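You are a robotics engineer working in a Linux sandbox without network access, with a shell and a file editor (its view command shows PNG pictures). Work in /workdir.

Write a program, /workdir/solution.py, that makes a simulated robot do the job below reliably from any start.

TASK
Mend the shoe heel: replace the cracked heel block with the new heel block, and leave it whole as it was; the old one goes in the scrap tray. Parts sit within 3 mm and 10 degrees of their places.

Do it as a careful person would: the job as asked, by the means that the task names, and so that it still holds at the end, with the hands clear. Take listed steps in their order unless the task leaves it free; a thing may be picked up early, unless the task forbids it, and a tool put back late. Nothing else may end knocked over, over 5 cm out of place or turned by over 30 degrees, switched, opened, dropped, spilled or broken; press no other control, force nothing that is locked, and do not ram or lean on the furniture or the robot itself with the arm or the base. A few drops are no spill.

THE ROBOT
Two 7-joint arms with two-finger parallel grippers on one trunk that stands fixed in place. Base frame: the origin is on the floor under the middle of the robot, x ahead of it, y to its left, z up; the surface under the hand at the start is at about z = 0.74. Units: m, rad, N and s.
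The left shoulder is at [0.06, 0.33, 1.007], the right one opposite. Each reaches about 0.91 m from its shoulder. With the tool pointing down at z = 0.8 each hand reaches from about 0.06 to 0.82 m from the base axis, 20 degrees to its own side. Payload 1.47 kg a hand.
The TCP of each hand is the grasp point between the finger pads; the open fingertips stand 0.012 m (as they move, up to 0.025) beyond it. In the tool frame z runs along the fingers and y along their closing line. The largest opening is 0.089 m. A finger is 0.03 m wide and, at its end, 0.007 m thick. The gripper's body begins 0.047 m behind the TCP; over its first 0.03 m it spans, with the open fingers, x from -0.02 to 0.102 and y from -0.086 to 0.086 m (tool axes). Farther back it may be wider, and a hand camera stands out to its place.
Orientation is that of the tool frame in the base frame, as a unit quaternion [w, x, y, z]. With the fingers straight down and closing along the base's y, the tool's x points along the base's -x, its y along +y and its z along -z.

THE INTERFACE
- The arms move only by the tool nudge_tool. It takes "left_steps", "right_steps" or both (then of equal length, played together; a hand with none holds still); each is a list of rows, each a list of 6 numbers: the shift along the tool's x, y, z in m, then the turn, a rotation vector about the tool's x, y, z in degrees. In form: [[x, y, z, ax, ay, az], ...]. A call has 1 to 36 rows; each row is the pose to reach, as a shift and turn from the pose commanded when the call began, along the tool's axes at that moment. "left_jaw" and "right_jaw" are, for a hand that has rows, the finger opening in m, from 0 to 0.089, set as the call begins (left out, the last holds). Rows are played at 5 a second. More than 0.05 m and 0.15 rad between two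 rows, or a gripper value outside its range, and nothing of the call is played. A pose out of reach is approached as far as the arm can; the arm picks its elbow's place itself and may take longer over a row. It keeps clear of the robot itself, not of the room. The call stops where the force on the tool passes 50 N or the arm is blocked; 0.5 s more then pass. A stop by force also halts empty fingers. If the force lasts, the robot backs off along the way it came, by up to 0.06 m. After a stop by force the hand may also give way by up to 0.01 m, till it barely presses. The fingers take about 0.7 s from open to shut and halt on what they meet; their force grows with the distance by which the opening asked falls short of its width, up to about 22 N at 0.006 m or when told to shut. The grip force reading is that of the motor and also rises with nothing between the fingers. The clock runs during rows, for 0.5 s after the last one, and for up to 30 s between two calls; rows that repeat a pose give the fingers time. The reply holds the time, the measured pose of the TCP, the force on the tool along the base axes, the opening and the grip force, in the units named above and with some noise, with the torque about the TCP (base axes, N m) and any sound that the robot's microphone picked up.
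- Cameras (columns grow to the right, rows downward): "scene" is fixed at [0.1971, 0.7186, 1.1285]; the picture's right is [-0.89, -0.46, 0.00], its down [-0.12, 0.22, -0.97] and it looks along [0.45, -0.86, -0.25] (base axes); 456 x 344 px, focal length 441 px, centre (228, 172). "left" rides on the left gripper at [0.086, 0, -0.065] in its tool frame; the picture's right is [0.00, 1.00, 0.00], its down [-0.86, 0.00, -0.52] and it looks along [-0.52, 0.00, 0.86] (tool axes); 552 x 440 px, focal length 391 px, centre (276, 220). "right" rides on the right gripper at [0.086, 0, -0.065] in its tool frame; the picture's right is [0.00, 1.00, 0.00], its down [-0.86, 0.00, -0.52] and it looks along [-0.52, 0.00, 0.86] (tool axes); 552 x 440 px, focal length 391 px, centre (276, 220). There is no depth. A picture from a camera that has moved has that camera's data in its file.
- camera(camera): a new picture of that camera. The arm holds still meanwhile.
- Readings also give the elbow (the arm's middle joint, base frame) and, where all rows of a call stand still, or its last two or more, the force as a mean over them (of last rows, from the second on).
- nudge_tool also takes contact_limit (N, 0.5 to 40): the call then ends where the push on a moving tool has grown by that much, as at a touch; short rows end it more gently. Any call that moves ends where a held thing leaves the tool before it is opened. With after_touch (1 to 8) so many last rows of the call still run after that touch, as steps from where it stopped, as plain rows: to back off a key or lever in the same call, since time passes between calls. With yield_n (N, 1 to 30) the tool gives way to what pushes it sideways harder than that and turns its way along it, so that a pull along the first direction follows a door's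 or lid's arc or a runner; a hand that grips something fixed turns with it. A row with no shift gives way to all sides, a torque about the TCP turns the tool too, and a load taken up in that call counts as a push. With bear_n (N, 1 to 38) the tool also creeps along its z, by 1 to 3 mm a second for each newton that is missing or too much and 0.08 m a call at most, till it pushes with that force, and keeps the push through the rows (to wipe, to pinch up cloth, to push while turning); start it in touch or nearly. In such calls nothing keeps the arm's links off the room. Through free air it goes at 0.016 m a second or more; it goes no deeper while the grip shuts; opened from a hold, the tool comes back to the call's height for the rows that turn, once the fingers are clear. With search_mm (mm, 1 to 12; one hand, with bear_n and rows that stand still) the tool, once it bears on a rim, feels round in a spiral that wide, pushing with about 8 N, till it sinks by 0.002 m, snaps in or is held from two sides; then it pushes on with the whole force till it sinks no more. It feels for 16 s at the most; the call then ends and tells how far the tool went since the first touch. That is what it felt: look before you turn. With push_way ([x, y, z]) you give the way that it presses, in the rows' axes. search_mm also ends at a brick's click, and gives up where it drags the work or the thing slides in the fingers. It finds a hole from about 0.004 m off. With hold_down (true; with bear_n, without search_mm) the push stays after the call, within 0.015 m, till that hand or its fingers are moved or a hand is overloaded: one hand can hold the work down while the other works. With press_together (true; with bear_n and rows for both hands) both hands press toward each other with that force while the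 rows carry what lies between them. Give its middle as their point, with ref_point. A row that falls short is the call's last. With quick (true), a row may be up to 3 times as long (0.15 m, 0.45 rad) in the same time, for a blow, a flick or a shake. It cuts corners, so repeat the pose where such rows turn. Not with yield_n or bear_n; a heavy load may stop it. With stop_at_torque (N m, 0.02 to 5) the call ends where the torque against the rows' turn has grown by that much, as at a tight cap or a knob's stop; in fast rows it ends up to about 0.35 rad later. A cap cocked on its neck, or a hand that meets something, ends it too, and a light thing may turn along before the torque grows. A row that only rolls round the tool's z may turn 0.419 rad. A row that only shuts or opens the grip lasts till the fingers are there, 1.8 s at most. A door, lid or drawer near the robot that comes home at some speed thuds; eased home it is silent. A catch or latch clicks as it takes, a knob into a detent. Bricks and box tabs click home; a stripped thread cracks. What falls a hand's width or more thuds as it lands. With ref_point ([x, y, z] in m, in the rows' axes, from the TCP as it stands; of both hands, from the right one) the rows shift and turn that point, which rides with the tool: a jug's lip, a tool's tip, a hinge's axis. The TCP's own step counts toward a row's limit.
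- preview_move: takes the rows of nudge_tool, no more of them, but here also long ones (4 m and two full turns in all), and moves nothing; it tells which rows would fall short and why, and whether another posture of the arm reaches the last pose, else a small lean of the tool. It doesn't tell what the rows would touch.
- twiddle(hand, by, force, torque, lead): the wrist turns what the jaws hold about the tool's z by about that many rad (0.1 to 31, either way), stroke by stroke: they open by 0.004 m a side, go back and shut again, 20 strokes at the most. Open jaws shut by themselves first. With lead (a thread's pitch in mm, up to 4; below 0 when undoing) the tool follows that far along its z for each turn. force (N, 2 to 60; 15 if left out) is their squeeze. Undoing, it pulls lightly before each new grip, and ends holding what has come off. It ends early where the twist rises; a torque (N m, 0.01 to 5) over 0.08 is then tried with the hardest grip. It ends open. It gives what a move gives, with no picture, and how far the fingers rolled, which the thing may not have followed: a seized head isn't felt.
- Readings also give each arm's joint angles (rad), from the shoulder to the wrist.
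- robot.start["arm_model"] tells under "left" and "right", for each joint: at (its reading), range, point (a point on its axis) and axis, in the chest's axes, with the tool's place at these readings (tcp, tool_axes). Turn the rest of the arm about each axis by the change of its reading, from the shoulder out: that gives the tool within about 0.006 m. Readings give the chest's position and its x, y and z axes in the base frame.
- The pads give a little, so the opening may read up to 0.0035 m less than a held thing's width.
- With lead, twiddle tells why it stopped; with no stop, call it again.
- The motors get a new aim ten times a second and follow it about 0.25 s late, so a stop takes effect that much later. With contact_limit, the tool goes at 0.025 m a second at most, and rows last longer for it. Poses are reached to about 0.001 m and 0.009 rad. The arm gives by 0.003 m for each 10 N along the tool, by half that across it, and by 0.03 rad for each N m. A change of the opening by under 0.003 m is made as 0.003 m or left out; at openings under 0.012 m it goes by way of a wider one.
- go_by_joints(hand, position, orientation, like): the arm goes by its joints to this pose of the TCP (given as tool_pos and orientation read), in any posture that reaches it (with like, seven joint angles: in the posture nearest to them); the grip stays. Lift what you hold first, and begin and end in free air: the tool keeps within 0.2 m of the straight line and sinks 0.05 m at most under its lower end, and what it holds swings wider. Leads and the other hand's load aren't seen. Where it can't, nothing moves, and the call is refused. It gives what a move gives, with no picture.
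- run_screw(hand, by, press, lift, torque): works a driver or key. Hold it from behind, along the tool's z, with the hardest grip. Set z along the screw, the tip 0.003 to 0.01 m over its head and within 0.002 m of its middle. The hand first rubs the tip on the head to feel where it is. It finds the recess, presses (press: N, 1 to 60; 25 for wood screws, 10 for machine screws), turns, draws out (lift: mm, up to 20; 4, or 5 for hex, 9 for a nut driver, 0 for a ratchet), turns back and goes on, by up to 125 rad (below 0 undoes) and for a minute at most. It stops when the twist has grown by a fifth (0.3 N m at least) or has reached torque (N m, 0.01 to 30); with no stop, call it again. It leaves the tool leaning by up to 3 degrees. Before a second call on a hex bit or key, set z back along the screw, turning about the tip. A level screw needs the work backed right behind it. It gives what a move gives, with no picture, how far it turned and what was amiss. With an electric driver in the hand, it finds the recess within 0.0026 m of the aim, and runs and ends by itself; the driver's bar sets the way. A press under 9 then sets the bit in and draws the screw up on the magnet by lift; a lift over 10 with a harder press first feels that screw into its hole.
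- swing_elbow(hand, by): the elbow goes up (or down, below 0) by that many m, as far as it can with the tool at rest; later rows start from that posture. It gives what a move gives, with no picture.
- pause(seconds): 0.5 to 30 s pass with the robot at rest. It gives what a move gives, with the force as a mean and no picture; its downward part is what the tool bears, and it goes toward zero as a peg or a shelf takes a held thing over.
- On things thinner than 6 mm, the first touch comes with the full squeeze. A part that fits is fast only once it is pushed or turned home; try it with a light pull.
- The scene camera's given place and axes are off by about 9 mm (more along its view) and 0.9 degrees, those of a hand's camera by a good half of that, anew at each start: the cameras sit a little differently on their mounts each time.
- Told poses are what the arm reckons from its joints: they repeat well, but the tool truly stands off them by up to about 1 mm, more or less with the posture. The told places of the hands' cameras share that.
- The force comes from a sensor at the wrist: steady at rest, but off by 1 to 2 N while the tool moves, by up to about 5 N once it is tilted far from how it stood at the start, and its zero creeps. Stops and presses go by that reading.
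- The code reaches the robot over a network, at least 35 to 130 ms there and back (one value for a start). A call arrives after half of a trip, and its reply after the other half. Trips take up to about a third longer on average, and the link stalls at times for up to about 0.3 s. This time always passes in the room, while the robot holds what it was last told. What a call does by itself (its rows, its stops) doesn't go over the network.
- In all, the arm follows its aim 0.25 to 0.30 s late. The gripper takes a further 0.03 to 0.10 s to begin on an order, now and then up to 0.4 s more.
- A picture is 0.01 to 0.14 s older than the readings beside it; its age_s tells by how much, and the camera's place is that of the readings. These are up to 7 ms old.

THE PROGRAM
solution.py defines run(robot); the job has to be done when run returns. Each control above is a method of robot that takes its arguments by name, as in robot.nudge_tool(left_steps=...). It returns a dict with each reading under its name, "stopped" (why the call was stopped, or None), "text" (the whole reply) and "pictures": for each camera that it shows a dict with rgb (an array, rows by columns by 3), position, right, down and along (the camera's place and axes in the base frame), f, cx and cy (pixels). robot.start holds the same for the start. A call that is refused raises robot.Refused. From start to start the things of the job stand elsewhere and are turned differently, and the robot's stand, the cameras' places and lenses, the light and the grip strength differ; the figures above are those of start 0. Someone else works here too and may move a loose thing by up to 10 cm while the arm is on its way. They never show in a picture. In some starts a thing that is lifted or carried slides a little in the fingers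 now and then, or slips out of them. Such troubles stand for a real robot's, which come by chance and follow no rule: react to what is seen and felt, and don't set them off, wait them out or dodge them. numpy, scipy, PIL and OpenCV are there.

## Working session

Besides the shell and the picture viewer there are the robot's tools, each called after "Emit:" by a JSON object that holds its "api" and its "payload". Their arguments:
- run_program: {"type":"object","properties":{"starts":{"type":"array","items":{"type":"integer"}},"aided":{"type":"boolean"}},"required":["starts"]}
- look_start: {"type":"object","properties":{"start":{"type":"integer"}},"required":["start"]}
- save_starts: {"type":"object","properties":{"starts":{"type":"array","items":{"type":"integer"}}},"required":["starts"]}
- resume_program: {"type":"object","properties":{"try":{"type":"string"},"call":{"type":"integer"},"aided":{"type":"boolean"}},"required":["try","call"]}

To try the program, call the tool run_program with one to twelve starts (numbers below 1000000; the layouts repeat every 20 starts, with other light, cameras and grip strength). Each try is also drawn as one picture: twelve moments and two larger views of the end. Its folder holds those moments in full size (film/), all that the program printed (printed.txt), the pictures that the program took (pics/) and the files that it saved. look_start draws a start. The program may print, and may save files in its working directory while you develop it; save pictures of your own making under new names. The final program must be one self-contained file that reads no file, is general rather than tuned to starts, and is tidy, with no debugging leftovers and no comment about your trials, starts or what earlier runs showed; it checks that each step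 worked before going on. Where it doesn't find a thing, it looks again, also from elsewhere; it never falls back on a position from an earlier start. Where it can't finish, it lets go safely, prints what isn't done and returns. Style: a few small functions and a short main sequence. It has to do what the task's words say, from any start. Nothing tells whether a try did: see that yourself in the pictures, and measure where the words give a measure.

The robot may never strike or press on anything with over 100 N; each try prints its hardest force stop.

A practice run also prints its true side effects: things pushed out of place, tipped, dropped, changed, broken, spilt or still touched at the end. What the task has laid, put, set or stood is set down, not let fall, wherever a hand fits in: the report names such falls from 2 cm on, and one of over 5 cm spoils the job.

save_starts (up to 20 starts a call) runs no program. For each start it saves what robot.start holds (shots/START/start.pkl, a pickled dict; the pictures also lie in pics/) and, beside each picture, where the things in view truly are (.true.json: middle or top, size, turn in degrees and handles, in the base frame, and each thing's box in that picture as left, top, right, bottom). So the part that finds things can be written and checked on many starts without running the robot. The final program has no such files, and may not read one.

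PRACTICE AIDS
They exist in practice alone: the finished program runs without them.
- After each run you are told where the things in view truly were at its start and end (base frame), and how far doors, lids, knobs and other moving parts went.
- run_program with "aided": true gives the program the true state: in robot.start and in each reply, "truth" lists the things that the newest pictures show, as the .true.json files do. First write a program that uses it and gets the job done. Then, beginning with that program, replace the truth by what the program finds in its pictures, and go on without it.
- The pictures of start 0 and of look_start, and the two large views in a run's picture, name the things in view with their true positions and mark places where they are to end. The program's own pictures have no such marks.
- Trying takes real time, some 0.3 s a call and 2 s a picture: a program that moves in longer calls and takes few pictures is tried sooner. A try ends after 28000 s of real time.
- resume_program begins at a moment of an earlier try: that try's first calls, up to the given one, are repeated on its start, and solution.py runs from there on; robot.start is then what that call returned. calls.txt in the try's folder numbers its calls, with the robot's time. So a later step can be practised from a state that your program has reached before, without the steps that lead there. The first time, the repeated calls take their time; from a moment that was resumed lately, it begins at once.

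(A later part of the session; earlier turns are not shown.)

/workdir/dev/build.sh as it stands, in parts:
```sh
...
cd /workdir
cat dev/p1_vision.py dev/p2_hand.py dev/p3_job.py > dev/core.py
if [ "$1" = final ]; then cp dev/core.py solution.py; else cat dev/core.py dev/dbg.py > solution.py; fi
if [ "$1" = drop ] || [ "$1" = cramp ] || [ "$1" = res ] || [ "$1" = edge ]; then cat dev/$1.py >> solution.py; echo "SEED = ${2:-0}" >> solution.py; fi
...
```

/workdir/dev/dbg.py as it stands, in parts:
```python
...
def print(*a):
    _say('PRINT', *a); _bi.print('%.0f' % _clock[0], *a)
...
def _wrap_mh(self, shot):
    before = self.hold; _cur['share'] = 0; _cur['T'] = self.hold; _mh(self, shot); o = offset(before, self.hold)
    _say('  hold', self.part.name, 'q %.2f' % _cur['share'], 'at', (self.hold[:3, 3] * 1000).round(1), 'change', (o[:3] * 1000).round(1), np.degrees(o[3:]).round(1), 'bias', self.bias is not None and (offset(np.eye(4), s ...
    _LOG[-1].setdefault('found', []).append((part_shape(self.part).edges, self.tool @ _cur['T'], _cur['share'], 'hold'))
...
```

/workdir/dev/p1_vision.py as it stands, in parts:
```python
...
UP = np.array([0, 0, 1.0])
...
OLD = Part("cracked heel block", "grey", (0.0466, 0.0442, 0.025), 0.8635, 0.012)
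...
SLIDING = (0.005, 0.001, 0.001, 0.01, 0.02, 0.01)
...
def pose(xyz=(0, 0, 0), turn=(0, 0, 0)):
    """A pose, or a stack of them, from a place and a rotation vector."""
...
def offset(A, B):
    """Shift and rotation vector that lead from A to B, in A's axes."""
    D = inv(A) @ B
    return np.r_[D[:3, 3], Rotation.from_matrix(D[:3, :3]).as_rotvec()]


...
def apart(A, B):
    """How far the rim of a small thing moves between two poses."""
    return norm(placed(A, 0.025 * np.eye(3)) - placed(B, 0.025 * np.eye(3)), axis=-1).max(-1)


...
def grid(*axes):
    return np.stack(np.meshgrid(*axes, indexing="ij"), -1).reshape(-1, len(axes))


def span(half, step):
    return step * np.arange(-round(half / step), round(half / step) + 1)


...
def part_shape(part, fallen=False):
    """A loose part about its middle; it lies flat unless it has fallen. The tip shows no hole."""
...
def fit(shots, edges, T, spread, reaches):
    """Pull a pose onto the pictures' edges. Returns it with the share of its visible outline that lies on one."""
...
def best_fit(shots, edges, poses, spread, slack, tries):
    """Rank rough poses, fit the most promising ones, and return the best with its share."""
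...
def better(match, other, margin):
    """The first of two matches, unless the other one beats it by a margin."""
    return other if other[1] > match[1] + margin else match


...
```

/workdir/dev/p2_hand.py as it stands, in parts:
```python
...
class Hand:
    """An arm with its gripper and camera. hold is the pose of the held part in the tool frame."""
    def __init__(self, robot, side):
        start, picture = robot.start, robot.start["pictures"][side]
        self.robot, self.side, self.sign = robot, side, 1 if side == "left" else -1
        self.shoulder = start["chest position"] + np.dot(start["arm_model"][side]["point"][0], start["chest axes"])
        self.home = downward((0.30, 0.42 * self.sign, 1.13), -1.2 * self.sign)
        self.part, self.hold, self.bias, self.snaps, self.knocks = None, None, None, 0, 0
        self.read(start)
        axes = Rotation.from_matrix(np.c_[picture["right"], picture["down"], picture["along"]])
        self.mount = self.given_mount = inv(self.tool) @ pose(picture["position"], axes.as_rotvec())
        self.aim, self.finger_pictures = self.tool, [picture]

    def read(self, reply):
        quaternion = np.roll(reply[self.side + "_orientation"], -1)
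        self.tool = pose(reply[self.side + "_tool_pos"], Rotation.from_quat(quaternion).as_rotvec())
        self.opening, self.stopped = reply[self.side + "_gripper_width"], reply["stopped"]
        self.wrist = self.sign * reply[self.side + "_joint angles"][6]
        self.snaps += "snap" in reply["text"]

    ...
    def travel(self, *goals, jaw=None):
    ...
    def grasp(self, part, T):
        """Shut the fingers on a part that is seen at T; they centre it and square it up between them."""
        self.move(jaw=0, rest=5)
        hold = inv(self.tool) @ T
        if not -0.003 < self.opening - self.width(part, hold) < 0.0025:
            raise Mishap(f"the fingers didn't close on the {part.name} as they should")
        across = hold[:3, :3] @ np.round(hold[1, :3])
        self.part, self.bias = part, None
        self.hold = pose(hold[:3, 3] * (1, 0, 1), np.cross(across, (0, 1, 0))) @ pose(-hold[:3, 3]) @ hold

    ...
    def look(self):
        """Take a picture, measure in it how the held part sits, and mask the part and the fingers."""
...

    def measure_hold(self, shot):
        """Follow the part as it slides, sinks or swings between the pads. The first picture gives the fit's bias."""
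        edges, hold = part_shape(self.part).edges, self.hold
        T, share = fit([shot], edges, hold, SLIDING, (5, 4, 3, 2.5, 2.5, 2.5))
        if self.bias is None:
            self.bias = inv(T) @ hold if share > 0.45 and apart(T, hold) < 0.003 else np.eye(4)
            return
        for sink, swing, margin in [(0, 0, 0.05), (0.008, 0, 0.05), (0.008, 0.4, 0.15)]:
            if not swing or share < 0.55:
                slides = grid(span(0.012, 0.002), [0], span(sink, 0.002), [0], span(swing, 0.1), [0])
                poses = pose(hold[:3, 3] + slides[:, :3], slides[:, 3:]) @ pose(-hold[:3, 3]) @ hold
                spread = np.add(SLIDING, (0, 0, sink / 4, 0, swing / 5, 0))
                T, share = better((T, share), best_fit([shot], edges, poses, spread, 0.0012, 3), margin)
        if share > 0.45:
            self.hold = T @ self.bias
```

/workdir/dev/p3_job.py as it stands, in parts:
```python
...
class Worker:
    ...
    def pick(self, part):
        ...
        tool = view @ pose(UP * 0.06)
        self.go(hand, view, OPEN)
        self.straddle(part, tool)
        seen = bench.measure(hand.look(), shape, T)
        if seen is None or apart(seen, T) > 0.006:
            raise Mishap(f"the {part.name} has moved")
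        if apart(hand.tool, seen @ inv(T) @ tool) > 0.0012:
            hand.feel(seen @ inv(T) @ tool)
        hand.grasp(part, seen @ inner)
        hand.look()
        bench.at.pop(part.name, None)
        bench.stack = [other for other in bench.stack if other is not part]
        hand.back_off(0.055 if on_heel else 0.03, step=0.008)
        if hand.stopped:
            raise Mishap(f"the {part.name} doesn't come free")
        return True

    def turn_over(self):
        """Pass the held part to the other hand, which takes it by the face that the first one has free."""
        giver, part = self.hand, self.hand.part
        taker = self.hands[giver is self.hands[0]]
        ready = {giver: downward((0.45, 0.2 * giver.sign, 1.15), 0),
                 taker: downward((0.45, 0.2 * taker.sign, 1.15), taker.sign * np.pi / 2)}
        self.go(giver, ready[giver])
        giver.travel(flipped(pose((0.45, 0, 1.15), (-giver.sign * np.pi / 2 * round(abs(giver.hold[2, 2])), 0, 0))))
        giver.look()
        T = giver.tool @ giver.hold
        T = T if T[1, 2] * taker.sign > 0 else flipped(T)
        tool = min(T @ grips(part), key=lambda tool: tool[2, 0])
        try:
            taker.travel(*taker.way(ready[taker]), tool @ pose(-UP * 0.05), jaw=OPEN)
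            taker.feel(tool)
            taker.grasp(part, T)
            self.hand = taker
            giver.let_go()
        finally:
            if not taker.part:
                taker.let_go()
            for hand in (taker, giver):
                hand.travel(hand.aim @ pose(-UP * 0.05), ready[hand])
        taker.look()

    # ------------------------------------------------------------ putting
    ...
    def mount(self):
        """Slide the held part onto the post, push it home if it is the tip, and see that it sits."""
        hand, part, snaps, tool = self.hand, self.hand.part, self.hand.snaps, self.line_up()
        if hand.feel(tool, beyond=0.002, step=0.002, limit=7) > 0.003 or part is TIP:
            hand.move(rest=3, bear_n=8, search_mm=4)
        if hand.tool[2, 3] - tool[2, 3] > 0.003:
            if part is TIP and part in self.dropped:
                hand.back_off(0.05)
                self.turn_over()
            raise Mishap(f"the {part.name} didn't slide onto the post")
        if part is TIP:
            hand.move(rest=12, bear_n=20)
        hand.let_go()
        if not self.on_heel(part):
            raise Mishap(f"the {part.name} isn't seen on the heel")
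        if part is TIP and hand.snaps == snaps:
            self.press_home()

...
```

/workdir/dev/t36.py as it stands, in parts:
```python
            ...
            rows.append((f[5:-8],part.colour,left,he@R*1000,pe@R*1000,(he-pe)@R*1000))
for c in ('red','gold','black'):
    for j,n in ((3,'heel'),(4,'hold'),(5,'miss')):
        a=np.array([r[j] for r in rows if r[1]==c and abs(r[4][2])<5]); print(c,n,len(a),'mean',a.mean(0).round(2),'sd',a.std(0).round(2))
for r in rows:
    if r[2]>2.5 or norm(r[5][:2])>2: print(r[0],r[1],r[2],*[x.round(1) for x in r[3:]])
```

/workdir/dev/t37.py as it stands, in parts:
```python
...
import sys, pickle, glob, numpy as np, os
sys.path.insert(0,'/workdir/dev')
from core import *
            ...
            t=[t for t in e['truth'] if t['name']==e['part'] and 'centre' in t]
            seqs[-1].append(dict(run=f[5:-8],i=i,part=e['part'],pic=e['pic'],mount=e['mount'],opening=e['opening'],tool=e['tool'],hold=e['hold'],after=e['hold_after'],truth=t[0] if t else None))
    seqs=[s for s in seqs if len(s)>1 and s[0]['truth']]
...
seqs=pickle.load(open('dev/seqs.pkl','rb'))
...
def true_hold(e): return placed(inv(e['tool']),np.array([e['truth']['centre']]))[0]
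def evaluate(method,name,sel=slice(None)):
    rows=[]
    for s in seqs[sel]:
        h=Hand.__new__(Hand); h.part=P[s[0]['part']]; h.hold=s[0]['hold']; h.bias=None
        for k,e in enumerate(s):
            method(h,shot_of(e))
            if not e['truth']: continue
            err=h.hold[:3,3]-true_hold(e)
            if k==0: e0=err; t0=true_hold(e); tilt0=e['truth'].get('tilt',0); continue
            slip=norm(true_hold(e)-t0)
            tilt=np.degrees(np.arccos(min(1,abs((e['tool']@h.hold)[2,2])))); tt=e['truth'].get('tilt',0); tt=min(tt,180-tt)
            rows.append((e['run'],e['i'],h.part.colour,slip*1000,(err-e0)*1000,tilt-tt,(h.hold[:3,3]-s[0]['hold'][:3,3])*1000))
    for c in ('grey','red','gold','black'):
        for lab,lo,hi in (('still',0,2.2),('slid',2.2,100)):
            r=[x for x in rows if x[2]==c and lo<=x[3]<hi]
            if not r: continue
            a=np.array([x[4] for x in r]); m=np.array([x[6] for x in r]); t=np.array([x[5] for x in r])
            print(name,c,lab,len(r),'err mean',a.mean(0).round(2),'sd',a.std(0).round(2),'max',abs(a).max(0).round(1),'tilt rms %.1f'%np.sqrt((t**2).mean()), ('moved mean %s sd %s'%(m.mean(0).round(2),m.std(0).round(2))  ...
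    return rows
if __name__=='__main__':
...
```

Emit:
{"api": "run_program", "payload": {"starts": [120,121,122,123,124,125,126,127,128,129], "aided": true}}

```text
start 120: the program ran to its end; ended at 255 s after 141 calls; force stops 0; side effects: none; picture: runs/031_start120/film.png
truly, at the start (base frame, m): upturned shoe middle [0.538, -0.205, 0.823], turned -88.0 degrees; heel lift middle [0.536, -0.121, 0.847], turned -88.0 degrees; new heel block middle [0.594, -0.429, 0.752], turned -160.0 degrees; heel band middle [0.536, -0.121, 0.88], turned -88.0 degrees; rubber heel tip middle [0.536, -0.121, 0.891], turned -88.0 degrees; cracked heel block middle [0.536, -0.121, 0.863], turned -88.0 degrees; scrap tray top [0.49, 0.1, 0.756], turned -85.0 degrees; heel work board middle [0.529, -0.097, 0.746], turned -85.0 degrees; scrap tray middle [0.49, 0.1, 0.764], turned -85.0 degrees
truly, at the end (base frame, m): upturned shoe middle [0.538, -0.206, 0.823], turned -88.0 degrees; heel lift middle [0.536, -0.121, 0.847], turned -88.0 degrees; new heel block middle [0.536, -0.121, 0.863], turned -88.0 degrees; heel band middle [0.536, -0.121, 0.88], turned -87.0 degrees; rubber heel tip middle [0.536, -0.121, 0.891], turned -88.0 degrees; cracked heel block middle [0.488, 0.1, 0.768], turned 6.0 degrees; scrap tray top [0.49, 0.1, 0.756], turned -85.0 degrees
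175 Trying again: the heel band slipped out of the fingers.
248 The heel is mended.
t=255 calls=141 pics=40 elbows 0.49 0.42

start 121: the program ran to its end; ended at 216 s after 121 calls; force stops 0; side effects: none; picture: runs/031_start121/film.png
truly, at the start (base frame, m): upturned shoe middle [0.51, -0.022, 0.823], turned -105.0 degrees; heel lift middle [0.532, 0.06, 0.847], turned -105.0 degrees; new heel block middle [0.362, -0.234, 0.761], turned 91.0 degrees; heel band middle [0.532, 0.06, 0.88], turned -105.0 degrees; rubber heel tip middle [0.532, 0.06, 0.891], turned -105.0 degrees; cracked heel block middle [0.532, 0.06, 0.863], turned -105.0 degrees; scrap tray top [0.466, 0.263, 0.756], turned -89.0 degrees; scrap tray middle [0.466, 0.263, 0.764], turned -89.0 degrees; heel work board middle [0.489, 0.064, 0.746], turned -89.0 degrees
truly, at the end (base frame, m): upturned shoe middle [0.511, -0.022, 0.823], turned -105.0 degrees; heel lift middle [0.532, 0.06, 0.847], turned -105.0 degrees; new heel block middle [0.533, 0.06, 0.863], turned -105.0 degrees; heel band middle [0.532, 0.06, 0.88], turned -104.0 degrees; rubber heel tip middle [0.532, 0.06, 0.891], turned -104.0 degrees; cracked heel block middle [0.469, 0.263, 0.768], turned 1.0 degrees; scrap tray top [0.466, 0.263, 0.756], turned -89.0 degrees; scrap tray middle [0.466, 0.263, 0.764], turned -89.0 degrees
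210 The heel is mended.
t=216 calls=121 pics=35 elbows 0.36 0.28

start 122: the program ran to its end; ended at 227 s after 124 calls; force stops 0; side effects: none; picture: runs/031_start122/film.png
truly, at the start (base frame, m): upturned shoe middle [0.623, -0.011, 0.823], turned -75.0 degrees; heel lift middle [0.602, 0.071, 0.847], turned -75.0 degrees; new heel block middle [0.53, -0.311, 0.764], turned -77.0 degrees; heel band middle [0.602, 0.07, 0.88], turned -75.0 degrees; rubber heel tip middle [0.602, 0.07, 0.891], turned -75.0 degrees; cracked heel block middle [0.602, 0.071, 0.863], turned -75.0 degrees; scrap tray top [0.576, 0.177, 0.756], turned -88.0 degrees; scrap tray middle [0.576, 0.177, 0.764], turned -88.0 degrees; heel work board middle [0.603, -0.022, 0.746], turned -88.0 degrees
truly, at the end (base frame, m): upturned shoe middle [0.624, -0.011, 0.823], turned -75.0 degrees; heel lift middle [0.602, 0.07, 0.847], turned -75.0 degrees; new heel block middle [0.603, 0.07, 0.863], turned -75.0 degrees; heel band middle [0.602, 0.07, 0.88], turned -75.0 degrees; rubber heel tip middle [0.602, 0.07, 0.891], turned -75.0 degrees; cracked heel block middle [0.577, 0.177, 0.768], turned 2.0 degrees; scrap tray top [0.576, 0.177, 0.756], turned -88.0 degrees
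221 The heel is mended.
t=227 calls=124 pics=35 elbows 0.36 0.39

start 123: the program ran to its end; ended at 325 s after 170 calls; force stops 0; side effects: none; picture: runs/031_start123/film.png
truly, at the start (base frame, m): upturned shoe middle [0.63, 0.02, 0.823], turned -89.0 degrees; heel lift middle [0.63, 0.104, 0.847], turned -89.0 degrees; new heel block middle [0.63, -0.325, 0.752], turned -52.0 degrees; heel band middle [0.63, 0.104, 0.88], turned -89.0 degrees; rubber heel tip middle [0.63, 0.104, 0.891], turned -89.0 degrees; cracked heel block middle [0.63, 0.104, 0.863], turned -89.0 degrees; scrap tray top [0.61, 0.214, 0.756], turned -91.0 degrees
truly, at the end (base frame, m): upturned shoe middle [0.63, 0.02, 0.823], turned -90.0 degrees; heel lift middle [0.63, 0.104, 0.847], turned -89.0 degrees; new heel block middle [0.63, 0.104, 0.863], turned -90.0 degrees; heel band middle [0.63, 0.104, 0.88], turned -89.0 degrees; rubber heel tip middle [0.63, 0.104, 0.891], turned -89.0 degrees; cracked heel block middle [0.61, 0.214, 0.768], turned -1.0 degrees; scrap tray top [0.61, 0.214, 0.756], turned -91.0 degrees
39 Trying again: the rubber heel tip slipped out of the fingers.
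319 The heel is mended.
t=325 calls=170 pics=46 elbows 0.46 0.37

start 124: the program ran to its end; ended at 302 s after 161 calls; force stops 0; side effects: none; picture: runs/031_start124/film.png
truly, at the start (base frame, m): upturned shoe middle [0.685, 0.125, 0.823], turned -56.0 degrees; heel lift middle [0.638, 0.195, 0.847], turned -56.0 degrees; new heel block middle [0.681, -0.232, 0.752], turned 95.0 degrees; heel band middle [0.638, 0.195, 0.88], turned -56.0 degrees; rubber heel tip middle [0.638, 0.195, 0.891], turned -56.0 degrees; cracked heel block middle [0.638, 0.195, 0.863], turned -56.0 degrees; scrap tray top [0.673, 0.357, 0.756], turned -92.0 degrees
truly, at the end (base frame, m): upturned shoe middle [0.685, 0.125, 0.823], turned -56.0 degrees; heel lift middle [0.638, 0.194, 0.847], turned -56.0 degrees; new heel block middle [0.638, 0.194, 0.863], turned -56.0 degrees; heel band middle [0.638, 0.194, 0.88], turned -56.0 degrees; rubber heel tip middle [0.638, 0.195, 0.891], turned -56.0 degrees; cracked heel block middle [0.674, 0.356, 0.768], turned -2.0 degrees; scrap tray top [0.673, 0.357, 0.756], turned -92.0 degrees
116 Trying again: the new heel block has moved.
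296 The heel is mended.
t=302 calls=161 pics=43 elbows 0.52 0.34

start 125: the program ran to its end; ended at 226 s after 126 calls; force stops 0; side effects: none; picture: runs/031_start125/film.png
truly, at the start (base frame, m): upturned shoe middle [0.498, 0.045, 0.823], turned -115.0 degrees; heel lift middle [0.533, 0.122, 0.847], turned -115.0 degrees; new heel block middle [0.411, -0.258, 0.761], turned -83.0 degrees; heel band middle [0.533, 0.121, 0.88], turned -115.0 degrees; rubber heel tip middle [0.533, 0.121, 0.891], turned -115.0 degrees; cracked heel block middle [0.533, 0.122, 0.863], turned -115.0 degrees; scrap tray top [0.457, 0.264, 0.756], turned -89.0 degrees; scrap tray middle [0.457, 0.264, 0.764], turned -89.0 degrees; heel work board middle [0.482, 0.065, 0.746], turned -89.0 degrees; heel leaflet middle [0.745, 0.227, 0.873], turned -86.0 degrees
truly, at the end (base frame, m): upturned shoe middle [0.498, 0.045, 0.823], turned -115.0 degrees; heel lift middle [0.534, 0.121, 0.847], turned -115.0 degrees; new heel block middle [0.533, 0.122, 0.863], turned -115.0 degrees; heel band middle [0.533, 0.121, 0.88], turned -115.0 degrees; rubber heel tip middle [0.533, 0.121, 0.891], turned -115.0 degrees; cracked heel block middle [0.46, 0.264, 0.768], turned 2.0 degrees; scrap tray top [0.457, 0.264, 0.756], turned -89.0 degrees; scrap tray middle [0.457, 0.264, 0.764], turned -89.0 degrees
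219 The heel is mended.
t=226 calls=126 pics=35 elbows 0.39 0.33

start 126: the program ran to its end; ended at 270 s after 149 calls; force stops 0; side effects: none; picture: runs/031_start126/film.png
truly, at the start (base frame, m): upturned shoe middle [0.64, 0.03, 0.823], turned -85.0 degrees; heel lift middle [0.633, 0.114, 0.847], turned -85.0 degrees; new heel block middle [0.611, -0.28, 0.759], turned 48.0 degrees; heel band middle [0.633, 0.114, 0.88], turned -85.0 degrees; rubber heel tip middle [0.633, 0.114, 0.891], turned -85.0 degrees; cracked heel block middle [0.633, 0.114, 0.863], turned -85.0 degrees; scrap tray top [0.653, 0.251, 0.756], turned -88.0 degrees; scrap tray middle [0.653, 0.251, 0.764], turned -88.0 degrees; heel work board middle [0.682, 0.052, 0.746], turned -88.0 degrees
truly, at the end (base frame, m): upturned shoe middle [0.64, 0.03, 0.823], turned -85.0 degrees; heel lift middle [0.633, 0.114, 0.847], turned -85.0 degrees; new heel block middle [0.633, 0.114, 0.863], turned -84.0 degrees; heel band middle [0.633, 0.114, 0.88], turned -85.0 degrees; rubber heel tip middle [0.633, 0.114, 0.891], turned -84.0 degrees; cracked heel block middle [0.655, 0.251, 0.768], turned 2.0 degrees; scrap tray top [0.653, 0.251, 0.756], turned -88.0 degrees
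185 Trying again: the heel band has moved.
263 The heel is mended.
t=270 calls=149 pics=42 elbows 0.34 0.38

start 127: the program ran to its end; ended at 218 s after 124 calls; force stops 0; side effects: none; picture: runs/031_start127/film.png
truly, at the start (base frame, m): upturned shoe middle [0.449, -0.052, 0.823], turned -115.0 degrees; heel lift middle [0.485, 0.024, 0.847], turned -115.0 degrees; new heel block middle [0.488, -0.302, 0.764], turned 131.0 degrees; heel band middle [0.485, 0.024, 0.88], turned -115.0 degrees; rubber heel tip middle [0.485, 0.024, 0.891], turned -115.0 degrees; cracked heel block middle [0.485, 0.024, 0.863], turned -115.0 degrees; scrap tray top [0.438, 0.191, 0.756], turned -86.0 degrees; scrap tray middle [0.438, 0.191, 0.764], turned -86.0 degrees; heel work board middle [0.472, -0.007, 0.746], turned -86.0 degrees
truly, at the end (base frame, m): upturned shoe middle [0.449, -0.052, 0.823], turned -115.0 degrees; heel lift middle [0.486, 0.024, 0.847], turned -116.0 degrees; new heel block middle [0.486, 0.024, 0.863], turned -115.0 degrees; heel band middle [0.486, 0.024, 0.88], turned -115.0 degrees; rubber heel tip middle [0.486, 0.024, 0.891], turned -115.0 degrees; cracked heel block middle [0.436, 0.19, 0.768], turned 4.0 degrees; scrap tray top [0.438, 0.191, 0.756], turned -86.0 degrees
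213 The heel is mended.
t=218 calls=124 pics=35 elbows 0.38 0.37

start 128: the program ran to its end; ended at 259 s after 134 calls; force stops 0; side effects: none; picture: runs/031_start128/film.png
truly, at the start (base frame, m): upturned shoe middle [0.568, -0.005, 0.823], turned -73.0 degrees; heel lift middle [0.543, 0.075, 0.847], turned -73.0 degrees; new heel block middle [0.558, -0.171, 0.764], turned -109.0 degrees; heel band middle [0.543, 0.075, 0.88], turned -73.0 degrees; rubber heel tip middle [0.543, 0.075, 0.891], turned -73.0 degrees; cracked heel block middle [0.543, 0.075, 0.863], turned -73.0 degrees; scrap tray top [0.523, 0.295, 0.756], turned -88.0 degrees; scrap tray middle [0.523, 0.295, 0.764], turned -88.0 degrees; heel work board middle [0.548, 0.095, 0.746], turned -88.0 degrees
truly, at the end (base frame, m): upturned shoe middle [0.568, -0.006, 0.823], turned -73.0 degrees; heel lift middle [0.544, 0.075, 0.847], turned -73.0 degrees; new heel block middle [0.544, 0.075, 0.863], turned -73.0 degrees; heel band middle [0.544, 0.075, 0.88], turned -74.0 degrees; rubber heel tip middle [0.544, 0.075, 0.891], turned -74.0 degrees; cracked heel block middle [0.523, 0.294, 0.768], turned 2.0 degrees; scrap tray top [0.523, 0.295, 0.756], turned -88.0 degrees
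253 The heel is mended.
t=259 calls=134 pics=36 elbows 0.39 0.43

start 129: the program ran to its end; ended at 217 s after 126 calls; force stops 0; side effects: none; picture: runs/031_start129/film.png
truly, at the start (base frame, m): upturned shoe middle [0.551, -0.086, 0.823], turned -77.0 degrees; heel lift middle [0.532, -0.004, 0.847], turned -77.0 degrees; new heel block middle [0.447, -0.366, 0.761], turned -130.0 degrees; heel band middle [0.532, -0.004, 0.88], turned -77.0 degrees; rubber heel tip middle [0.532, -0.004, 0.891], turned -77.0 degrees; cracked heel block middle [0.532, -0.004, 0.863], turned -77.0 degrees; scrap tray top [0.535, 0.158, 0.756], turned -90.0 degrees; scrap tray middle [0.535, 0.158, 0.764], turned -90.0 degrees; heel work board middle [0.553, -0.042, 0.746], turned -90.0 degrees
truly, at the end (base frame, m): upturned shoe middle [0.551, -0.086, 0.823], turned -77.0 degrees; heel lift middle [0.533, -0.004, 0.847], turned -78.0 degrees; new heel block middle [0.532, -0.004, 0.863], turned -77.0 degrees; heel band middle [0.532, -0.004, 0.88], turned -77.0 degrees; rubber heel tip middle [0.533, -0.004, 0.891], turned -77.0 degrees; cracked heel block middle [0.535, 0.158, 0.768], turned 0.0 degrees; scrap tray top [0.535, 0.158, 0.756], turned -90.0 degrees
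212 The heel is mended.
t=217 calls=126 pics=35 elbows 0.36 0.35
```

```bash
cd /workdir && python3 dev/t36.py 31; for s in 120 121 122 123 124 125 126 127 128 129; do tac runs/031_start$s/log.txt | grep -m1 -B3 -A0 "contact_limit': 7" | tac | sed -e 's/ j7.*E \[[^]]*\]//' -e 's/stopped in row . (.* hand)://' -e 's/the force on the tool changed.*//' | cut -c14-240; done
```

```text
red heel 10 mean [0.69 0.42 0.44] sd [0.77 0.79 0.48]
red hold 10 mean [-0.05  0.34 -0.15] sd [1.07 0.58 0.78]
red miss 10 mean [0.74 0.08 0.58] sd [0.56 0.47 0.41]
gold heel 10 mean [ 0.6  -0.07  0.31] sd [0.69 0.47 0.53]
gold hold 10 mean [0.52 0.16 0.84] sd [0.8  0.52 0.82]
gold miss 10 mean [ 0.08 -0.23 -0.53] sd [0.92 0.49 0.85]
black heel 10 mean [0.63 0.09 0.08] sd [0.45 0.49 0.54]
black hold 10 mean [0.49 0.1  0.59] sd [0.59 0.35 0.65]
black miss 10 mean [ 0.14 -0.01 -0.51] sd [0.76 0.36 0.7 ]
031_start120 black 3.2 [ 0.  -0.2 -0.5] [1.3 0.  1.3] [-1.3 -0.3 -1.8]
031_start124 red 35.9 [-0.   0.8  1.1] [-1.6  1.1  0.9] [ 1.5 -0.3  0.2]
031_start125 gold 16.2 [ 0.1 -0.1  0. ] [2.4 0.4 2.7] [-2.3 -0.5 -2.7]
031_start126 gold 14.4 [ 1.2 -0.9  0.5] [ 0.3 -0.2  0.5] [ 0.8 -0.7 -0. ]
   l 8 {'contact_limit': 7} [0.5357, -0.1228, 0.9139] F [0.0, 0.3, 6.5] w 0.0418  
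< left 3.2 mm
   l 3 {'bear_n': 8, 'search_mm': 4} [0.5358, -0.1228, 0.9125] F [-1.9, 2.1, 0.4] w 0.0418  it sank and bears again, or is held from two sides; the comm ['the left tool went since the first touch: [0.0, -0.0002, -0.001]', 'hear
   l 12 {'bear_n': 20} [0.5358, -0.1229, 0.9124] F [-6.9, 9.0, 19.9] w 0.041  
   l 8 {'contact_limit': 7} [0.5316, 0.0568, 0.9129] F [0.3, 0.7, 1.0] w 0.0412  
< left 1.2 mm
   l 3 {'bear_n': 8, 'search_mm': 4} [0.5304, 0.0573, 0.913] F [1.0, -0.3, 0.6] w 0.0412  it sank and bears again, or is held from two sides; the comm ['the left tool went since the first touch: [-0.0013, 0.0007, 0.0005]']
   l 12 {'bear_n': 20} [0.5313, 0.0572, 0.9111] F [-5.5, 4.4, 19.5] w 0.0412  ['heard: snap']
   l 8 {'contact_limit': 7} [0.6035, 0.0674, 0.9128] F [-2.9, 1.6, 6.3] w 0.0413  
< left 1.5 mm
   l 3 {'bear_n': 8, 'search_mm': 4} [0.602, 0.0677, 0.9131] F [0.9, -0.7, 1.2] w 0.0413  it sank and bears again, or is held from two sides; the comm ['the left tool went since the first touch: [-0.0016, 0.0003, 0.0004]']
   l 12 {'bear_n': 20} [0.6026, 0.0679, 0.9114] F [-5.7, 3.8, 19.5] w 0.0413  ['heard: snap']
   l 8 {'contact_limit': 7} [0.6308, 0.1023, 0.9131] F [-1.2, 0.6, 4.7] w 0.0412  
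< left 1.6 mm
   l 3 {'bear_n': 8, 'search_mm': 4} [0.6295, 0.1027, 0.9134] F [1.9, -0.8, 0.6] w 0.0412  it sank and bears again, or is held from two sides; the comm ['the left tool went since the first touch: [-0.0014, 0.0004, 0.0005]']
   l 12 {'bear_n': 20} [0.6297, 0.1021, 0.9114] F [-5.3, 3.2, 19.4] w 0.0412  ['heard: snap']
   l 8 {'contact_limit': 7} [0.6403, 0.1932, 0.9136] F [-0.3, -0.2, 1.4] w 0.0412  
< left 2.0 mm
   l 3 {'bear_n': 8, 'search_mm': 4} [0.6391, 0.1936, 0.9142] F [1.2, -0.5, 0.8] w 0.0412  it sank and bears again, or is held from two sides; the comm ['the left tool went since the first touch: [-0.0014, 0.0005, 0.0004]']
   l 12 {'bear_n': 20} [0.6394, 0.1934, 0.9121] F [-3.5, 1.9, 19.2] w 0.0412  ['heard: snap']
   l 8 {'contact_limit': 7} [0.5323, 0.1189, 0.9115] F [-0.6, 0.5, 1.5] w 0.0413  
< left 1.5 mm
   l 3 {'bear_n': 8, 'search_mm': 4} [0.5313, 0.1193, 0.912] F [0.1, 0.2, 1.6] w 0.0413  it sank and bears again, or is held from two sides; the comm ['the left tool went since the first touch: [-0.0012, 0.0006, 0.0003]']
   l 12 {'bear_n': 20} [0.5317, 0.1193, 0.9104] F [-6.4, 2.7, 18.7] w 0.0413  ['heard: snap']
   l 8 {'contact_limit': 7} [0.6331, 0.1117, 0.9124] F [-2.0, 0.3, 5.1] w 0.0412  
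< left 1.1 mm
   l 3 {'bear_n': 8, 'search_mm': 4} [0.6317, 0.1118, 0.9126] F [1.1, -0.3, 1.0] w 0.0412  it sank and bears again, or is held from two sides; the comm ['the left tool went since the first touch: [-0.0014, 0.0002, 0.0004]']
   l 12 {'bear_n': 20} [0.6324, 0.1117, 0.9109] F [-5.7, 0.4, 19.2] w 0.0412  ['heard: snap']
   l 8 {'contact_limit': 7} [0.4844, 0.0214, 0.9126] F [0.3, 0.3, 1.0] w 0.0412  
< left 2.2 mm
   l 3 {'bear_n': 8, 'search_mm': 4} [0.4835, 0.0221, 0.9129] F [1.4, -0.5, 0.8] w 0.0412  it sank and bears again, or is held from two sides; the comm ['the left tool went since the first touch: [-0.0012, 0.0008, 0.0004]']
   l 12 {'bear_n': 20} [0.484, 0.0216, 0.9111] F [-5.5, 4.0, 19.5] w 0.0412  ['heard: snap']
   l 8 {'contact_limit': 7} [0.5442, 0.0723, 0.9132] F [-0.6, 0.3, 1.0] w 0.0411  
< left 2.1 mm
   l 3 {'bear_n': 8, 'search_mm': 4} [0.5442, 0.0724, 0.9118] F [-2.4, -0.6, -1.2] w 0.0411  it sank and bears again, or is held from two sides; the comm ['the left tool went since the first touch: [-0.0002, 0.0002, -0.0012]', 
   l 12 {'bear_n': 20} [0.5447, 0.071, 0.9082] F [-10.9, 3.4, 20.1] w 0.0411  
   l 8 {'contact_limit': 7} [0.5331, -0.0065, 0.9123] F [-0.3, 0.4, 0.6] w 0.0413  
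< left 2.1 mm
   l 3 {'bear_n': 8, 'search_mm': 4} [0.5335, -0.0064, 0.9111] F [-3.8, 2.0, 0.6] w 0.0413  it sank and bears again, or is held from two sides; the comm ['the left tool went since the first touch: [-0.0001, 0.0002, -0.0011]', '
   l 12 {'bear_n': 20} [0.5338, -0.0079, 0.9082] F [-8.4, 5.1, 19.8] w 0.0413  
```

```bash
cd /workdir && for s in 125 126; do grep -n "hold heel band\|search_mm\|left 1[0-9]\.\|contact_limit': 7" runs/031_start$s/log.txt | tail -9 | sed -e 's/ j7.*E \[[^]]*\]//' | cut -c1-230; echo; done; grep "hold rubber" runs/031_start120/log.txt | tail -3 | cut -c1-200
```

```text
138: 135.4 c76      r 25 {'contact_limit': 7} [0.5326, 0.1203, 0.8822] F [-2.8, -2.6, 1.9] w 0.0444  
163: 158.4 c90    hold heel band q 0.00 at [-2.3  0.  21.2] change [-0.  0.  0.] [0. 0. 0.] bias [ 0.6  0.3 -0.6] ERR -0.8 -1.4 -0.2 yaw -0.1 (true tilt 0)
168: 164.4 c93    hold heel band q 0.87 at [-1.7 -0.1 20.2] change [0.6 0.1 1. ] [ 0.  -2.1  0.1] bias [ 0.6  0.3 -0.6] ERR -0.2 -1.4 1.8 yaw -0.4 (true tilt 0)
171: 164.4 c94    hold heel band q 0.86 at [-0.7 -0.  19.3] change [ 1.1 -0.   0.9] [ 0.  -0.9  0.1] bias [ 0.6  0.3 -0.6] ERR -0.7 -2.4 2.7 yaw -0.2 (true tilt 0)
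177: 169.7 c97      l 12 {'contact_limit': 7} [0.5321, 0.1194, 0.916] F [-0.2, 0.2, 1.0] w 0.0427 stopped in row 6 (left hand): the force on the tool changed by as much as was asked; the c 
178: 169.7 c97  << left 16.2 mm
179: 177.8 c98      l 3 {'bear_n': 8, 'search_mm': 4} [0.5305, 0.1175, 0.9018] F [0.1, -0.3, 1.3] w 0.0427 stopped in row 3 (left hand): it sank and bears again, or is held from two sides; the comm ['the left tool went since the f
214: 205.2 c116     l 8 {'contact_limit': 7} [0.5323, 0.1189, 0.9115] F [-0.6, 0.5, 1.5] w 0.0413 stopped in row 8 (left hand): the force on the tool changed by as much as was asked; the c 
216: 211.5 c117     l 3 {'bear_n': 8, 'search_mm': 4} [0.5313, 0.1193, 0.912] F [0.1, 0.2, 1.6] w 0.0413 stopped in row 3 (left hand): it sank and bears again, or is held from two sides; the comm ['the left tool went since the fir

171: 170.6 c93      l 25 {'contact_limit': 7} [0.6331, 0.1108, 0.8822] F [-0.5, 0.5, 2.6] w 0.0445  
212: 202.9 c113   hold heel band q 0.00 at [-2.   0.  21.1] change [0. 0. 0.] [0. 0. 0.] bias [-0.2 -0.1 -0.1] ERR -0.4 -0.6 0.5 yaw 0.3 (true tilt 0)
217: 209.1 c116   hold heel band q 0.84 at [-2.1 -0.1 21.1] change [-0.1  0.1 -0.1] [-0.1 -0.  -0. ] bias [-0.2 -0.1 -0.1] ERR -0.1 -0.4 0.6 yaw -0.1 (true tilt 0)
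220: 209.1 c117   hold heel band q 0.84 at [-2.1 -0.1 21.2] change [-0.  0. -0.] [-0.1  0.  -0. ] bias [-0.2 -0.1 -0.1] ERR -0.1 -0.4 0.5 yaw -0.1 (true tilt 0)
226: 214.6 c120     l 12 {'contact_limit': 7} [0.6331, 0.1101, 0.9166] F [-0.3, -0.2, 0.8] w 0.0428 stopped in row 7 (left hand): the force on the tool changed by as much as was asked; the c 
227: 214.6 c120 << left 14.4 mm
228: 221.1 c121     l 3 {'bear_n': 8, 'search_mm': 4} [0.6337, 0.1069, 0.9022] F [0.3, -0.2, 1.0] w 0.0428 stopped in row 3 (left hand): it sank and bears again, or is held from two sides; the comm ['the left tool went since the f
263: 248.4 c139     l 8 {'contact_limit': 7} [0.6331, 0.1117, 0.9124] F [-2.0, 0.3, 5.1] w 0.0412  
265: 254.9 c140     l 3 {'bear_n': 8, 'search_mm': 4} [0.6317, 0.1118, 0.9126] F [1.1, -0.3, 1.0] w 0.0412 stopped in row 3 (left hand): it sank and bears again, or is held from two sides; the comm ['the left tool went since the f

 224.6 c124   hold rubber heel tip q 0.00 at [-1.   0.  20.7] change [0. 0. 0.] [0. 0. 0.] bias [ 0.   0.5 -0.3] ERR -0.1 -0.8 1.5 yaw 0.4 (true tilt 0)
 231.9 c127   hold rubber heel tip q 0.61 at [-1.  -0.3 20.8] change [-0.   0.3 -0.1] [0.2 0.  0.3] bias [ 0.   0.5 -0.3] ERR 0.1 -1.3 1.2 yaw 0.2 (true tilt 2)
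 231.9 c128   hold rubber heel tip q 0.61 at [-1.  -0.3 20.7] change [ 0. -0.  0.] [ 0.1 -0.   0.2] bias [ 0.   0.5 -0.3] ERR 0.1 -1.3 1.3 yaw 0.4 (true tilt 2)
```

```bash
cd /workdir && rm dev/seqs.pkl && python3 - <<'EOF'
s=open('dev/t37.py').read()
s=s.replace("truth=t[0] if t else None))","truth=t[0] if t else None,heel=[x[1] for x in e.get('found',[]) if x[3]=='heel'][:1],lift=[t['centre'] for t in e['truth'] if t['name']=='heel lift']))")
s=s.replace("    rows=[]\n    for s in seqs[sel]:","    rows=[]; misses=[]\n    for s in seqs[sel]:")
s=s.replace("            slip=norm(","            if e['heel'] and e['lift'] and k==len(s)-1 and abs(e['tool'][2,2])>0.99:\n                he=(e['heel'][0]@pose(UP*0.885))[:3,3]-(*e['lift'][0][:2],0.885); misses.append((h.part.colour,norm(true_hold(e)-t0)*1000,(he@e['tool'][:3,:3]-err)*1000,e['run']))\n            slip=norm(")
a=s.index("    for c in ('grey'"); b=s.index("    return rows")
s=s[:a]+'''    for c in ('red','gold','black'):
        out=name+' '+c
        for lab,lo,hi in (('still',0,2.2),('slid',2.2,100)):
            a=np.array([x[2] for x in misses if x[0]==c and lo<=x[1]<hi and abs(x[2][2])<8])
            if len(a): out+=' | %s %d x %.2f+-%.2f max %.1f z %.2f+-%.2f'%(lab,len(a),a[:,0].mean(),a[:,0].std(),abs(a[:,0]).max(),a[:,2].mean(),a[:,2].std())
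        a=np.array([x[4] for x in rows if x[2]==c and x[3]>=2.2]); out+=' | all slid rms %s'%np.sqrt((a**2).mean(0)).round(1)
        print(out,flush=True)
'''+s[b:]
open('dev/t37.py','w').write(s)
EOF
cat > dev/t42.py <<'EOF'
import sys; sys.path.insert(0,'/workdir/dev')
from t37 import *
import t37
t37.seqs=[s for s in seqs if s[0]['part']!=OLD.name]
def make(dead=0.0015,use_bias=True,reps=1,zs=0.001):
    SL=(0.005,0.001,zs,0.01,0.02,0.01)
    def mh(self, shot):
        edges = part_shape(self.part).edges
        if self.bias is None:
            T, share = fit([shot], edges, self.hold, SL, (5, 4, 3, 2.5, 2.5, 2.5))
            self.bias = inv(T) @ self.hold if use_bias and share > 0.45 and apart(T, self.hold) < 0.003 else np.eye(4)
            return
        hold=self.hold@inv(self.bias)
        T, share = fit([shot], edges, hold, SL, (5, 4, 3, 2.5, 2.5, 2.5))
        for sink, swing, margin in [(0, 0, 0.05), (0.008, 0, 0.05), (0.008, 0.4, 0.15)]:
            if not swing or share < 0.55:
                slides = grid(span(0.012, 0.002), [0], span(sink, 0.002), [0], span(swing, 0.1), [0])
                poses = pose(hold[:3, 3] + slides[:, :3], slides[:, 3:]) @ pose(-hold[:3, 3]) @ hold
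                spread = np.add(SL, (0, 0, sink / 4, 0, swing / 5, 0))
                T, share = better((T, share), best_fit([shot], edges, poses, spread, 0.0012, 3), margin)
        if share > 0.45 and apart(T,hold)>dead:
            for _ in range(reps-1): T=fit([shot], edges, T, SL, (3, 2.5, 2.5))[0]
            self.hold = T @ self.bias
    return mh
V={'a':[('cur',Hand.measure_hold),('d0 bias',make(0)),('d0 nobias',make(0,False)),('d1.5 bias',make())],
   'b':[('d1.5 nobias',make(0.0015,False)),('d2 nobias',make(0.002,False)),('d1.5 nobias r3',make(0.0015,False,3)),('d1.5 bias r3',make(0.0015,True,3))]}
for n,m in V[sys.argv[1]]: evaluate(m,n)
EOF
python3 -c "
import sys; sys.path.insert(0,'dev'); import t37"; python3 dev/t42.py a > /tmp/a.txt & python3 dev/t42.py b > /tmp/b.txt; wait; cat /tmp/a.txt /tmp/b.txt
```

```text
cur red | still 54 x 0.58+-0.56 max 1.7 z -0.38+-0.52 | slid 9 x 0.88+-0.26 max 1.5 z -0.16+-0.35 | all slid rms [1.4 0.6 0.5]
cur gold | still 54 x 0.24+-0.68 max 2.2 z 0.27+-0.68 | slid 9 x -0.49+-0.68 max 1.8 z 0.51+-0.57 | all slid rms [0.9 0.7 1. ]
cur black | still 57 x 0.25+-0.74 max 1.7 z 0.17+-0.65 | slid 3 x -0.36+-0.61 max 1.0 z 0.80+-0.13 | all slid rms [1.  0.5 1.1]
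d0 bias red | still 54 x 0.57+-0.56 max 1.7 z -0.38+-0.51 | slid 9 x 0.87+-0.27 max 1.5 z -0.15+-0.34 | all slid rms [1.4 0.6 0.5]
d0 bias gold | still 54 x 0.25+-0.54 max 1.3 z 0.26+-0.51 | slid 9 x -0.77+-0.70 max 1.9 z 0.78+-0.95 | all slid rms [1.2 0.7 1.5]
d0 bias black | still 57 x 0.50+-0.77 max 2.3 z -0.10+-0.67 | slid 3 x -0.04+-0.61 max 0.8 z 0.49+-0.16 | all slid rms [0.9 0.5 1. ]
d0 nobias red | still 54 x 0.55+-0.48 max 1.5 z -0.32+-0.54 | slid 9 x 0.73+-0.11 max 0.9 z -0.11+-0.38 | all slid rms [1.3 0.6 0.6]
d0 nobias gold | still 54 x 0.12+-0.55 max 1.4 z 0.39+-0.59 | slid 9 x -0.55+-0.62 max 1.9 z 0.65+-0.58 | all slid rms [1.2 0.7 1.4]
d0 nobias black | still 57 x 0.53+-0.78 max 2.4 z -0.20+-0.73 | slid 3 x -0.03+-0.46 max 0.6 z 0.44+-0.15 | all slid rms [0.6 0.5 0.9]
d1.5 bias red | still 54 x 0.47+-0.53 max 1.4 z -0.31+-0.49 | slid 9 x 0.85+-0.25 max 1.4 z -0.14+-0.34 | all slid rms [1.4 0.6 0.5]
d1.5 bias gold | still 54 x 0.26+-0.64 max 1.7 z 0.18+-0.53 | slid 9 x -0.76+-0.63 max 1.8 z 0.72+-0.82 | all slid rms [1.1 0.7 1.4]
d1.5 bias black | still 57 x 0.09+-0.73 max 1.9 z 0.34+-0.64 | slid 3 x -0.04+-0.61 max 0.8 z 0.49+-0.16 | all slid rms [0.9 0.5 1. ]
d1.5 nobias red | still 54 x 0.47+-0.53 max 1.4 z -0.31+-0.49 | slid 9 x 0.80+-0.26 max 1.4 z -0.10+-0.33 | all slid rms [1.4 0.6 0.6]
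d1.5 nobias gold | still 54 x 0.28+-0.55 max 1.7 z 0.19+-0.54 | slid 9 x -0.76+-0.69 max 1.9 z 0.62+-0.59 | all slid rms [1.2 0.7 1.3]
d1.5 nobias black | still 57 x 0.12+-0.69 max 1.9 z 0.32+-0.65 | slid 3 x -0.03+-0.46 max 0.6 z 0.44+-0.15 | all slid rms [0.6 0.5 0.9]
d2 nobias red | still 54 x 0.47+-0.53 max 1.4 z -0.31+-0.49 | slid 9 x 0.80+-0.26 max 1.4 z -0.10+-0.33 | all slid rms [1.4 0.6 0.6]
d2 nobias gold | still 54 x 0.25+-0.60 max 1.7 z 0.18+-0.54 | slid 9 x -1.06+-0.68 max 2.0 z 0.70+-0.72 | all slid rms [1.3 0.7 1.4]
d2 nobias black | still 57 x 0.09+-0.73 max 1.9 z 0.34+-0.64 | slid 3 x -0.03+-0.46 max 0.6 z 0.44+-0.15 | all slid rms [0.6 0.5 0.9]
d1.5 nobias r3 red | still 54 x 0.47+-0.53 max 1.4 z -0.31+-0.49 | slid 9 x 0.83+-0.27 max 1.4 z -0.12+-0.32 | all slid rms [1.4 0.6 0.6]
d1.5 nobias r3 gold | still 54 x 0.29+-0.55 max 1.7 z 0.18+-0.53 | slid 9 x -0.27+-0.67 max 1.5 z 0.20+-0.54 | all slid rms [0.8 0.7 0.9]
d1.5 nobias r3 black | still 57 x 0.13+-0.70 max 1.9 z 0.31+-0.67 | slid 3 x 0.62+-0.56 max 1.3 z -0.16+-0.38 | all slid rms [0.8 0.5 1. ]
d1.5 bias r3 red | still 54 x 0.47+-0.53 max 1.4 z -0.31+-0.49 | slid 9 x 0.89+-0.25 max 1.4 z -0.17+-0.32 | all slid rms [1.4 0.6 0.5]
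d1.5 bias r3 gold | still 54 x 0.24+-0.69 max 2.4 z 0.19+-0.59 | slid 9 x 0.00+-0.55 max 1.2 z 0.05+-0.51 | all slid rms [0.8 0.7 0.9]
d1.5 bias r3 black | still 57 x 0.09+-0.73 max 1.9 z 0.34+-0.64 | slid 3 x 0.65+-0.59 max 1.5 z -0.15+-0.33 | all slid rms [0.9 0.5 1. ]
```

```bash
cd /workdir && python3 - <<'EOF'
p='dev/p2_hand.py'; s=open(p).read()
a=s.index('    def measure_hold'); 
s=s[:a]+'''    def measure_hold(self, shot):
        """Notice and follow it when the part has slid, sunk or swung between the pads."""
        edges, hold = part_shape(self.part).edges, self.hold
        T, share = fit([shot], edges, hold, SLIDING, (5, 4, 3, 2.5, 2.5, 2.5))
        for sink, swing, margin in [(0, 0, 0.05), (0.008, 0, 0.05), (0.008, 0.4, 0.15)]:
            if not swing or share < 0.55:
                slides = grid(span(0.012, 0.002), [0], span(sink, 0.002), [0], span(swing, 0.1), [0])
                poses = pose(hold[:3, 3] + slides[:, :3], slides[:, 3:]) @ pose(-hold[:3, 3]) @ hold
                spread = np.add(SLIDING, (0, 0, sink / 4, 0, swing / 5, 0))
                T, share = better((T, share), best_fit([shot], edges, poses, spread, 0.0012, 3), margin)
        if share > 0.45 and apart(T, hold) > 0.0015:
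            self.hold, _ = fit([shot], edges, T, np.multiply(SLIDING, 1.5), (3, 2.5, 2.5))
'''
s=s.replace("self.part, self.hold, self.bias, self.snaps, self.knocks = None, None, None, 0, 0","self.part, self.hold, self.snaps, self.knocks = None, None, 0, 0")
s=s.replace("""        self.part, self.bias = part, None
        self.hold = pose(""","""        self.part = part
        self.hold = pose(""")
open(p,'w').write(s)
p='dev/p3_job.py'; s=open(p).read()
s=s.replace("""        hand.grasp(part, seen @ inner)
        hand.look()
""","""        hand.grasp(part, seen @ inner)
""")
s=s.replace("""                hand.travel(hand.aim @ pose(-UP * 0.05), ready[hand])
        taker.look()
""","""                hand.travel(hand.aim @ pose(-UP * 0.05), ready[hand])
""")
s=s.replace("        if hand.tool[2, 3] - tool[2, 3] > 0.003:\n","        if hand.tool[2, 3] - tool[2, 3] > 0.004:\n")
open(p,'w').write(s)
p='dev/dbg.py'; s=open(p).read()
s=s.replace(""", 'bias', self.bias is not None and (offset(np.eye(4), self.bias) * np.repeat([1000, 57.3], 3))[[0, 2, 4]].round(1)""","")
open(p,'w').write(s)
EOF
grep -n bias dev/p[123]_[vhj]*.py dev/dbg.py dev/drop.py dev/cramp.py dev/res.py dev/edge.py; dev/build.sh; cat > dev/t43.py <<'EOF'
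import sys; sys.path.insert(0,'/workdir/dev')
from t37 import *
def mh(self,shot):
    if self.bias is None: self.bias=1; return
    Hand.measure_hold(self,shot)
rows=evaluate(mh,'new')
for r in rows:
    if np.abs(r[4]).max()>2.6: print(r[0],r[1],r[2],'slip %.1f'%r[3],r[4].round(1),'tilt err %.1f'%r[5],'moved',r[6].round(1))
EOF
python3 dev/t43.py
```

```text
1175 solution.py
new red | still 54 x 0.47+-0.53 max 1.4 z -0.31+-0.49 | slid 9 x 0.83+-0.27 max 1.4 z -0.12+-0.32 | all slid rms [1.4 0.6 0.6]
new gold | still 54 x 0.29+-0.55 max 1.7 z 0.18+-0.53 | slid 9 x -0.31+-0.65 max 1.5 z 0.23+-0.53 | all slid rms [0.8 0.7 0.9]
new black | still 57 x 0.13+-0.70 max 1.9 z 0.31+-0.67 | slid 3 x 0.90+-0.58 max 1.5 z -0.42+-0.45 | all slid rms [0.9 0.5 1. ]
021_start50 32 gold slip 0.4 [ 2.9 -0.3 -2.6] tilt err 2.4 moved [ 2.5 -0.1 -2.4]
022_start56 25 red slip 3.1 [ 3.1 -0.1  0.2] tilt err 0.1 moved [0. 0. 0.]
023_start66 21 red slip 9.0 [ 2.9 -0.6  0.7] tilt err -0.9 moved [-2.3  0.2  8. ]
027_start115 11 gold slip 0.9 [ 5.9 -1.   0.2] tilt err -0.9 moved [ 6.1 -0.1  0.3]
027_start115 26 red slip 2.9 [ 2.6 -0.4 -1.2] tilt err 0.0 moved [0. 0. 0.]
028_start82 32 red slip 0.7 [ 0.5 -0.3  4.4] tilt err 0.5 moved [1.  0.1 4.1]
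028_start86 28 grey slip 0.5 [-3.4  0.3  1.9] tilt err 0.4 moved [-3.2 -0.   2.2]
028_start86 29 grey slip 0.7 [-3.4  0.7  2. ] tilt err 0.8 moved [-3.2 -0.   2.2]
029_start99 39 grey slip 0.8 [ 2.9 -0.4  2. ] tilt err 0.7 moved [2.8 0.1 1.4]
030_start92 37 grey slip 0.4 [7.2 0.4 0.3] tilt err -0.0 moved [7.4 0.2 0.1]
```

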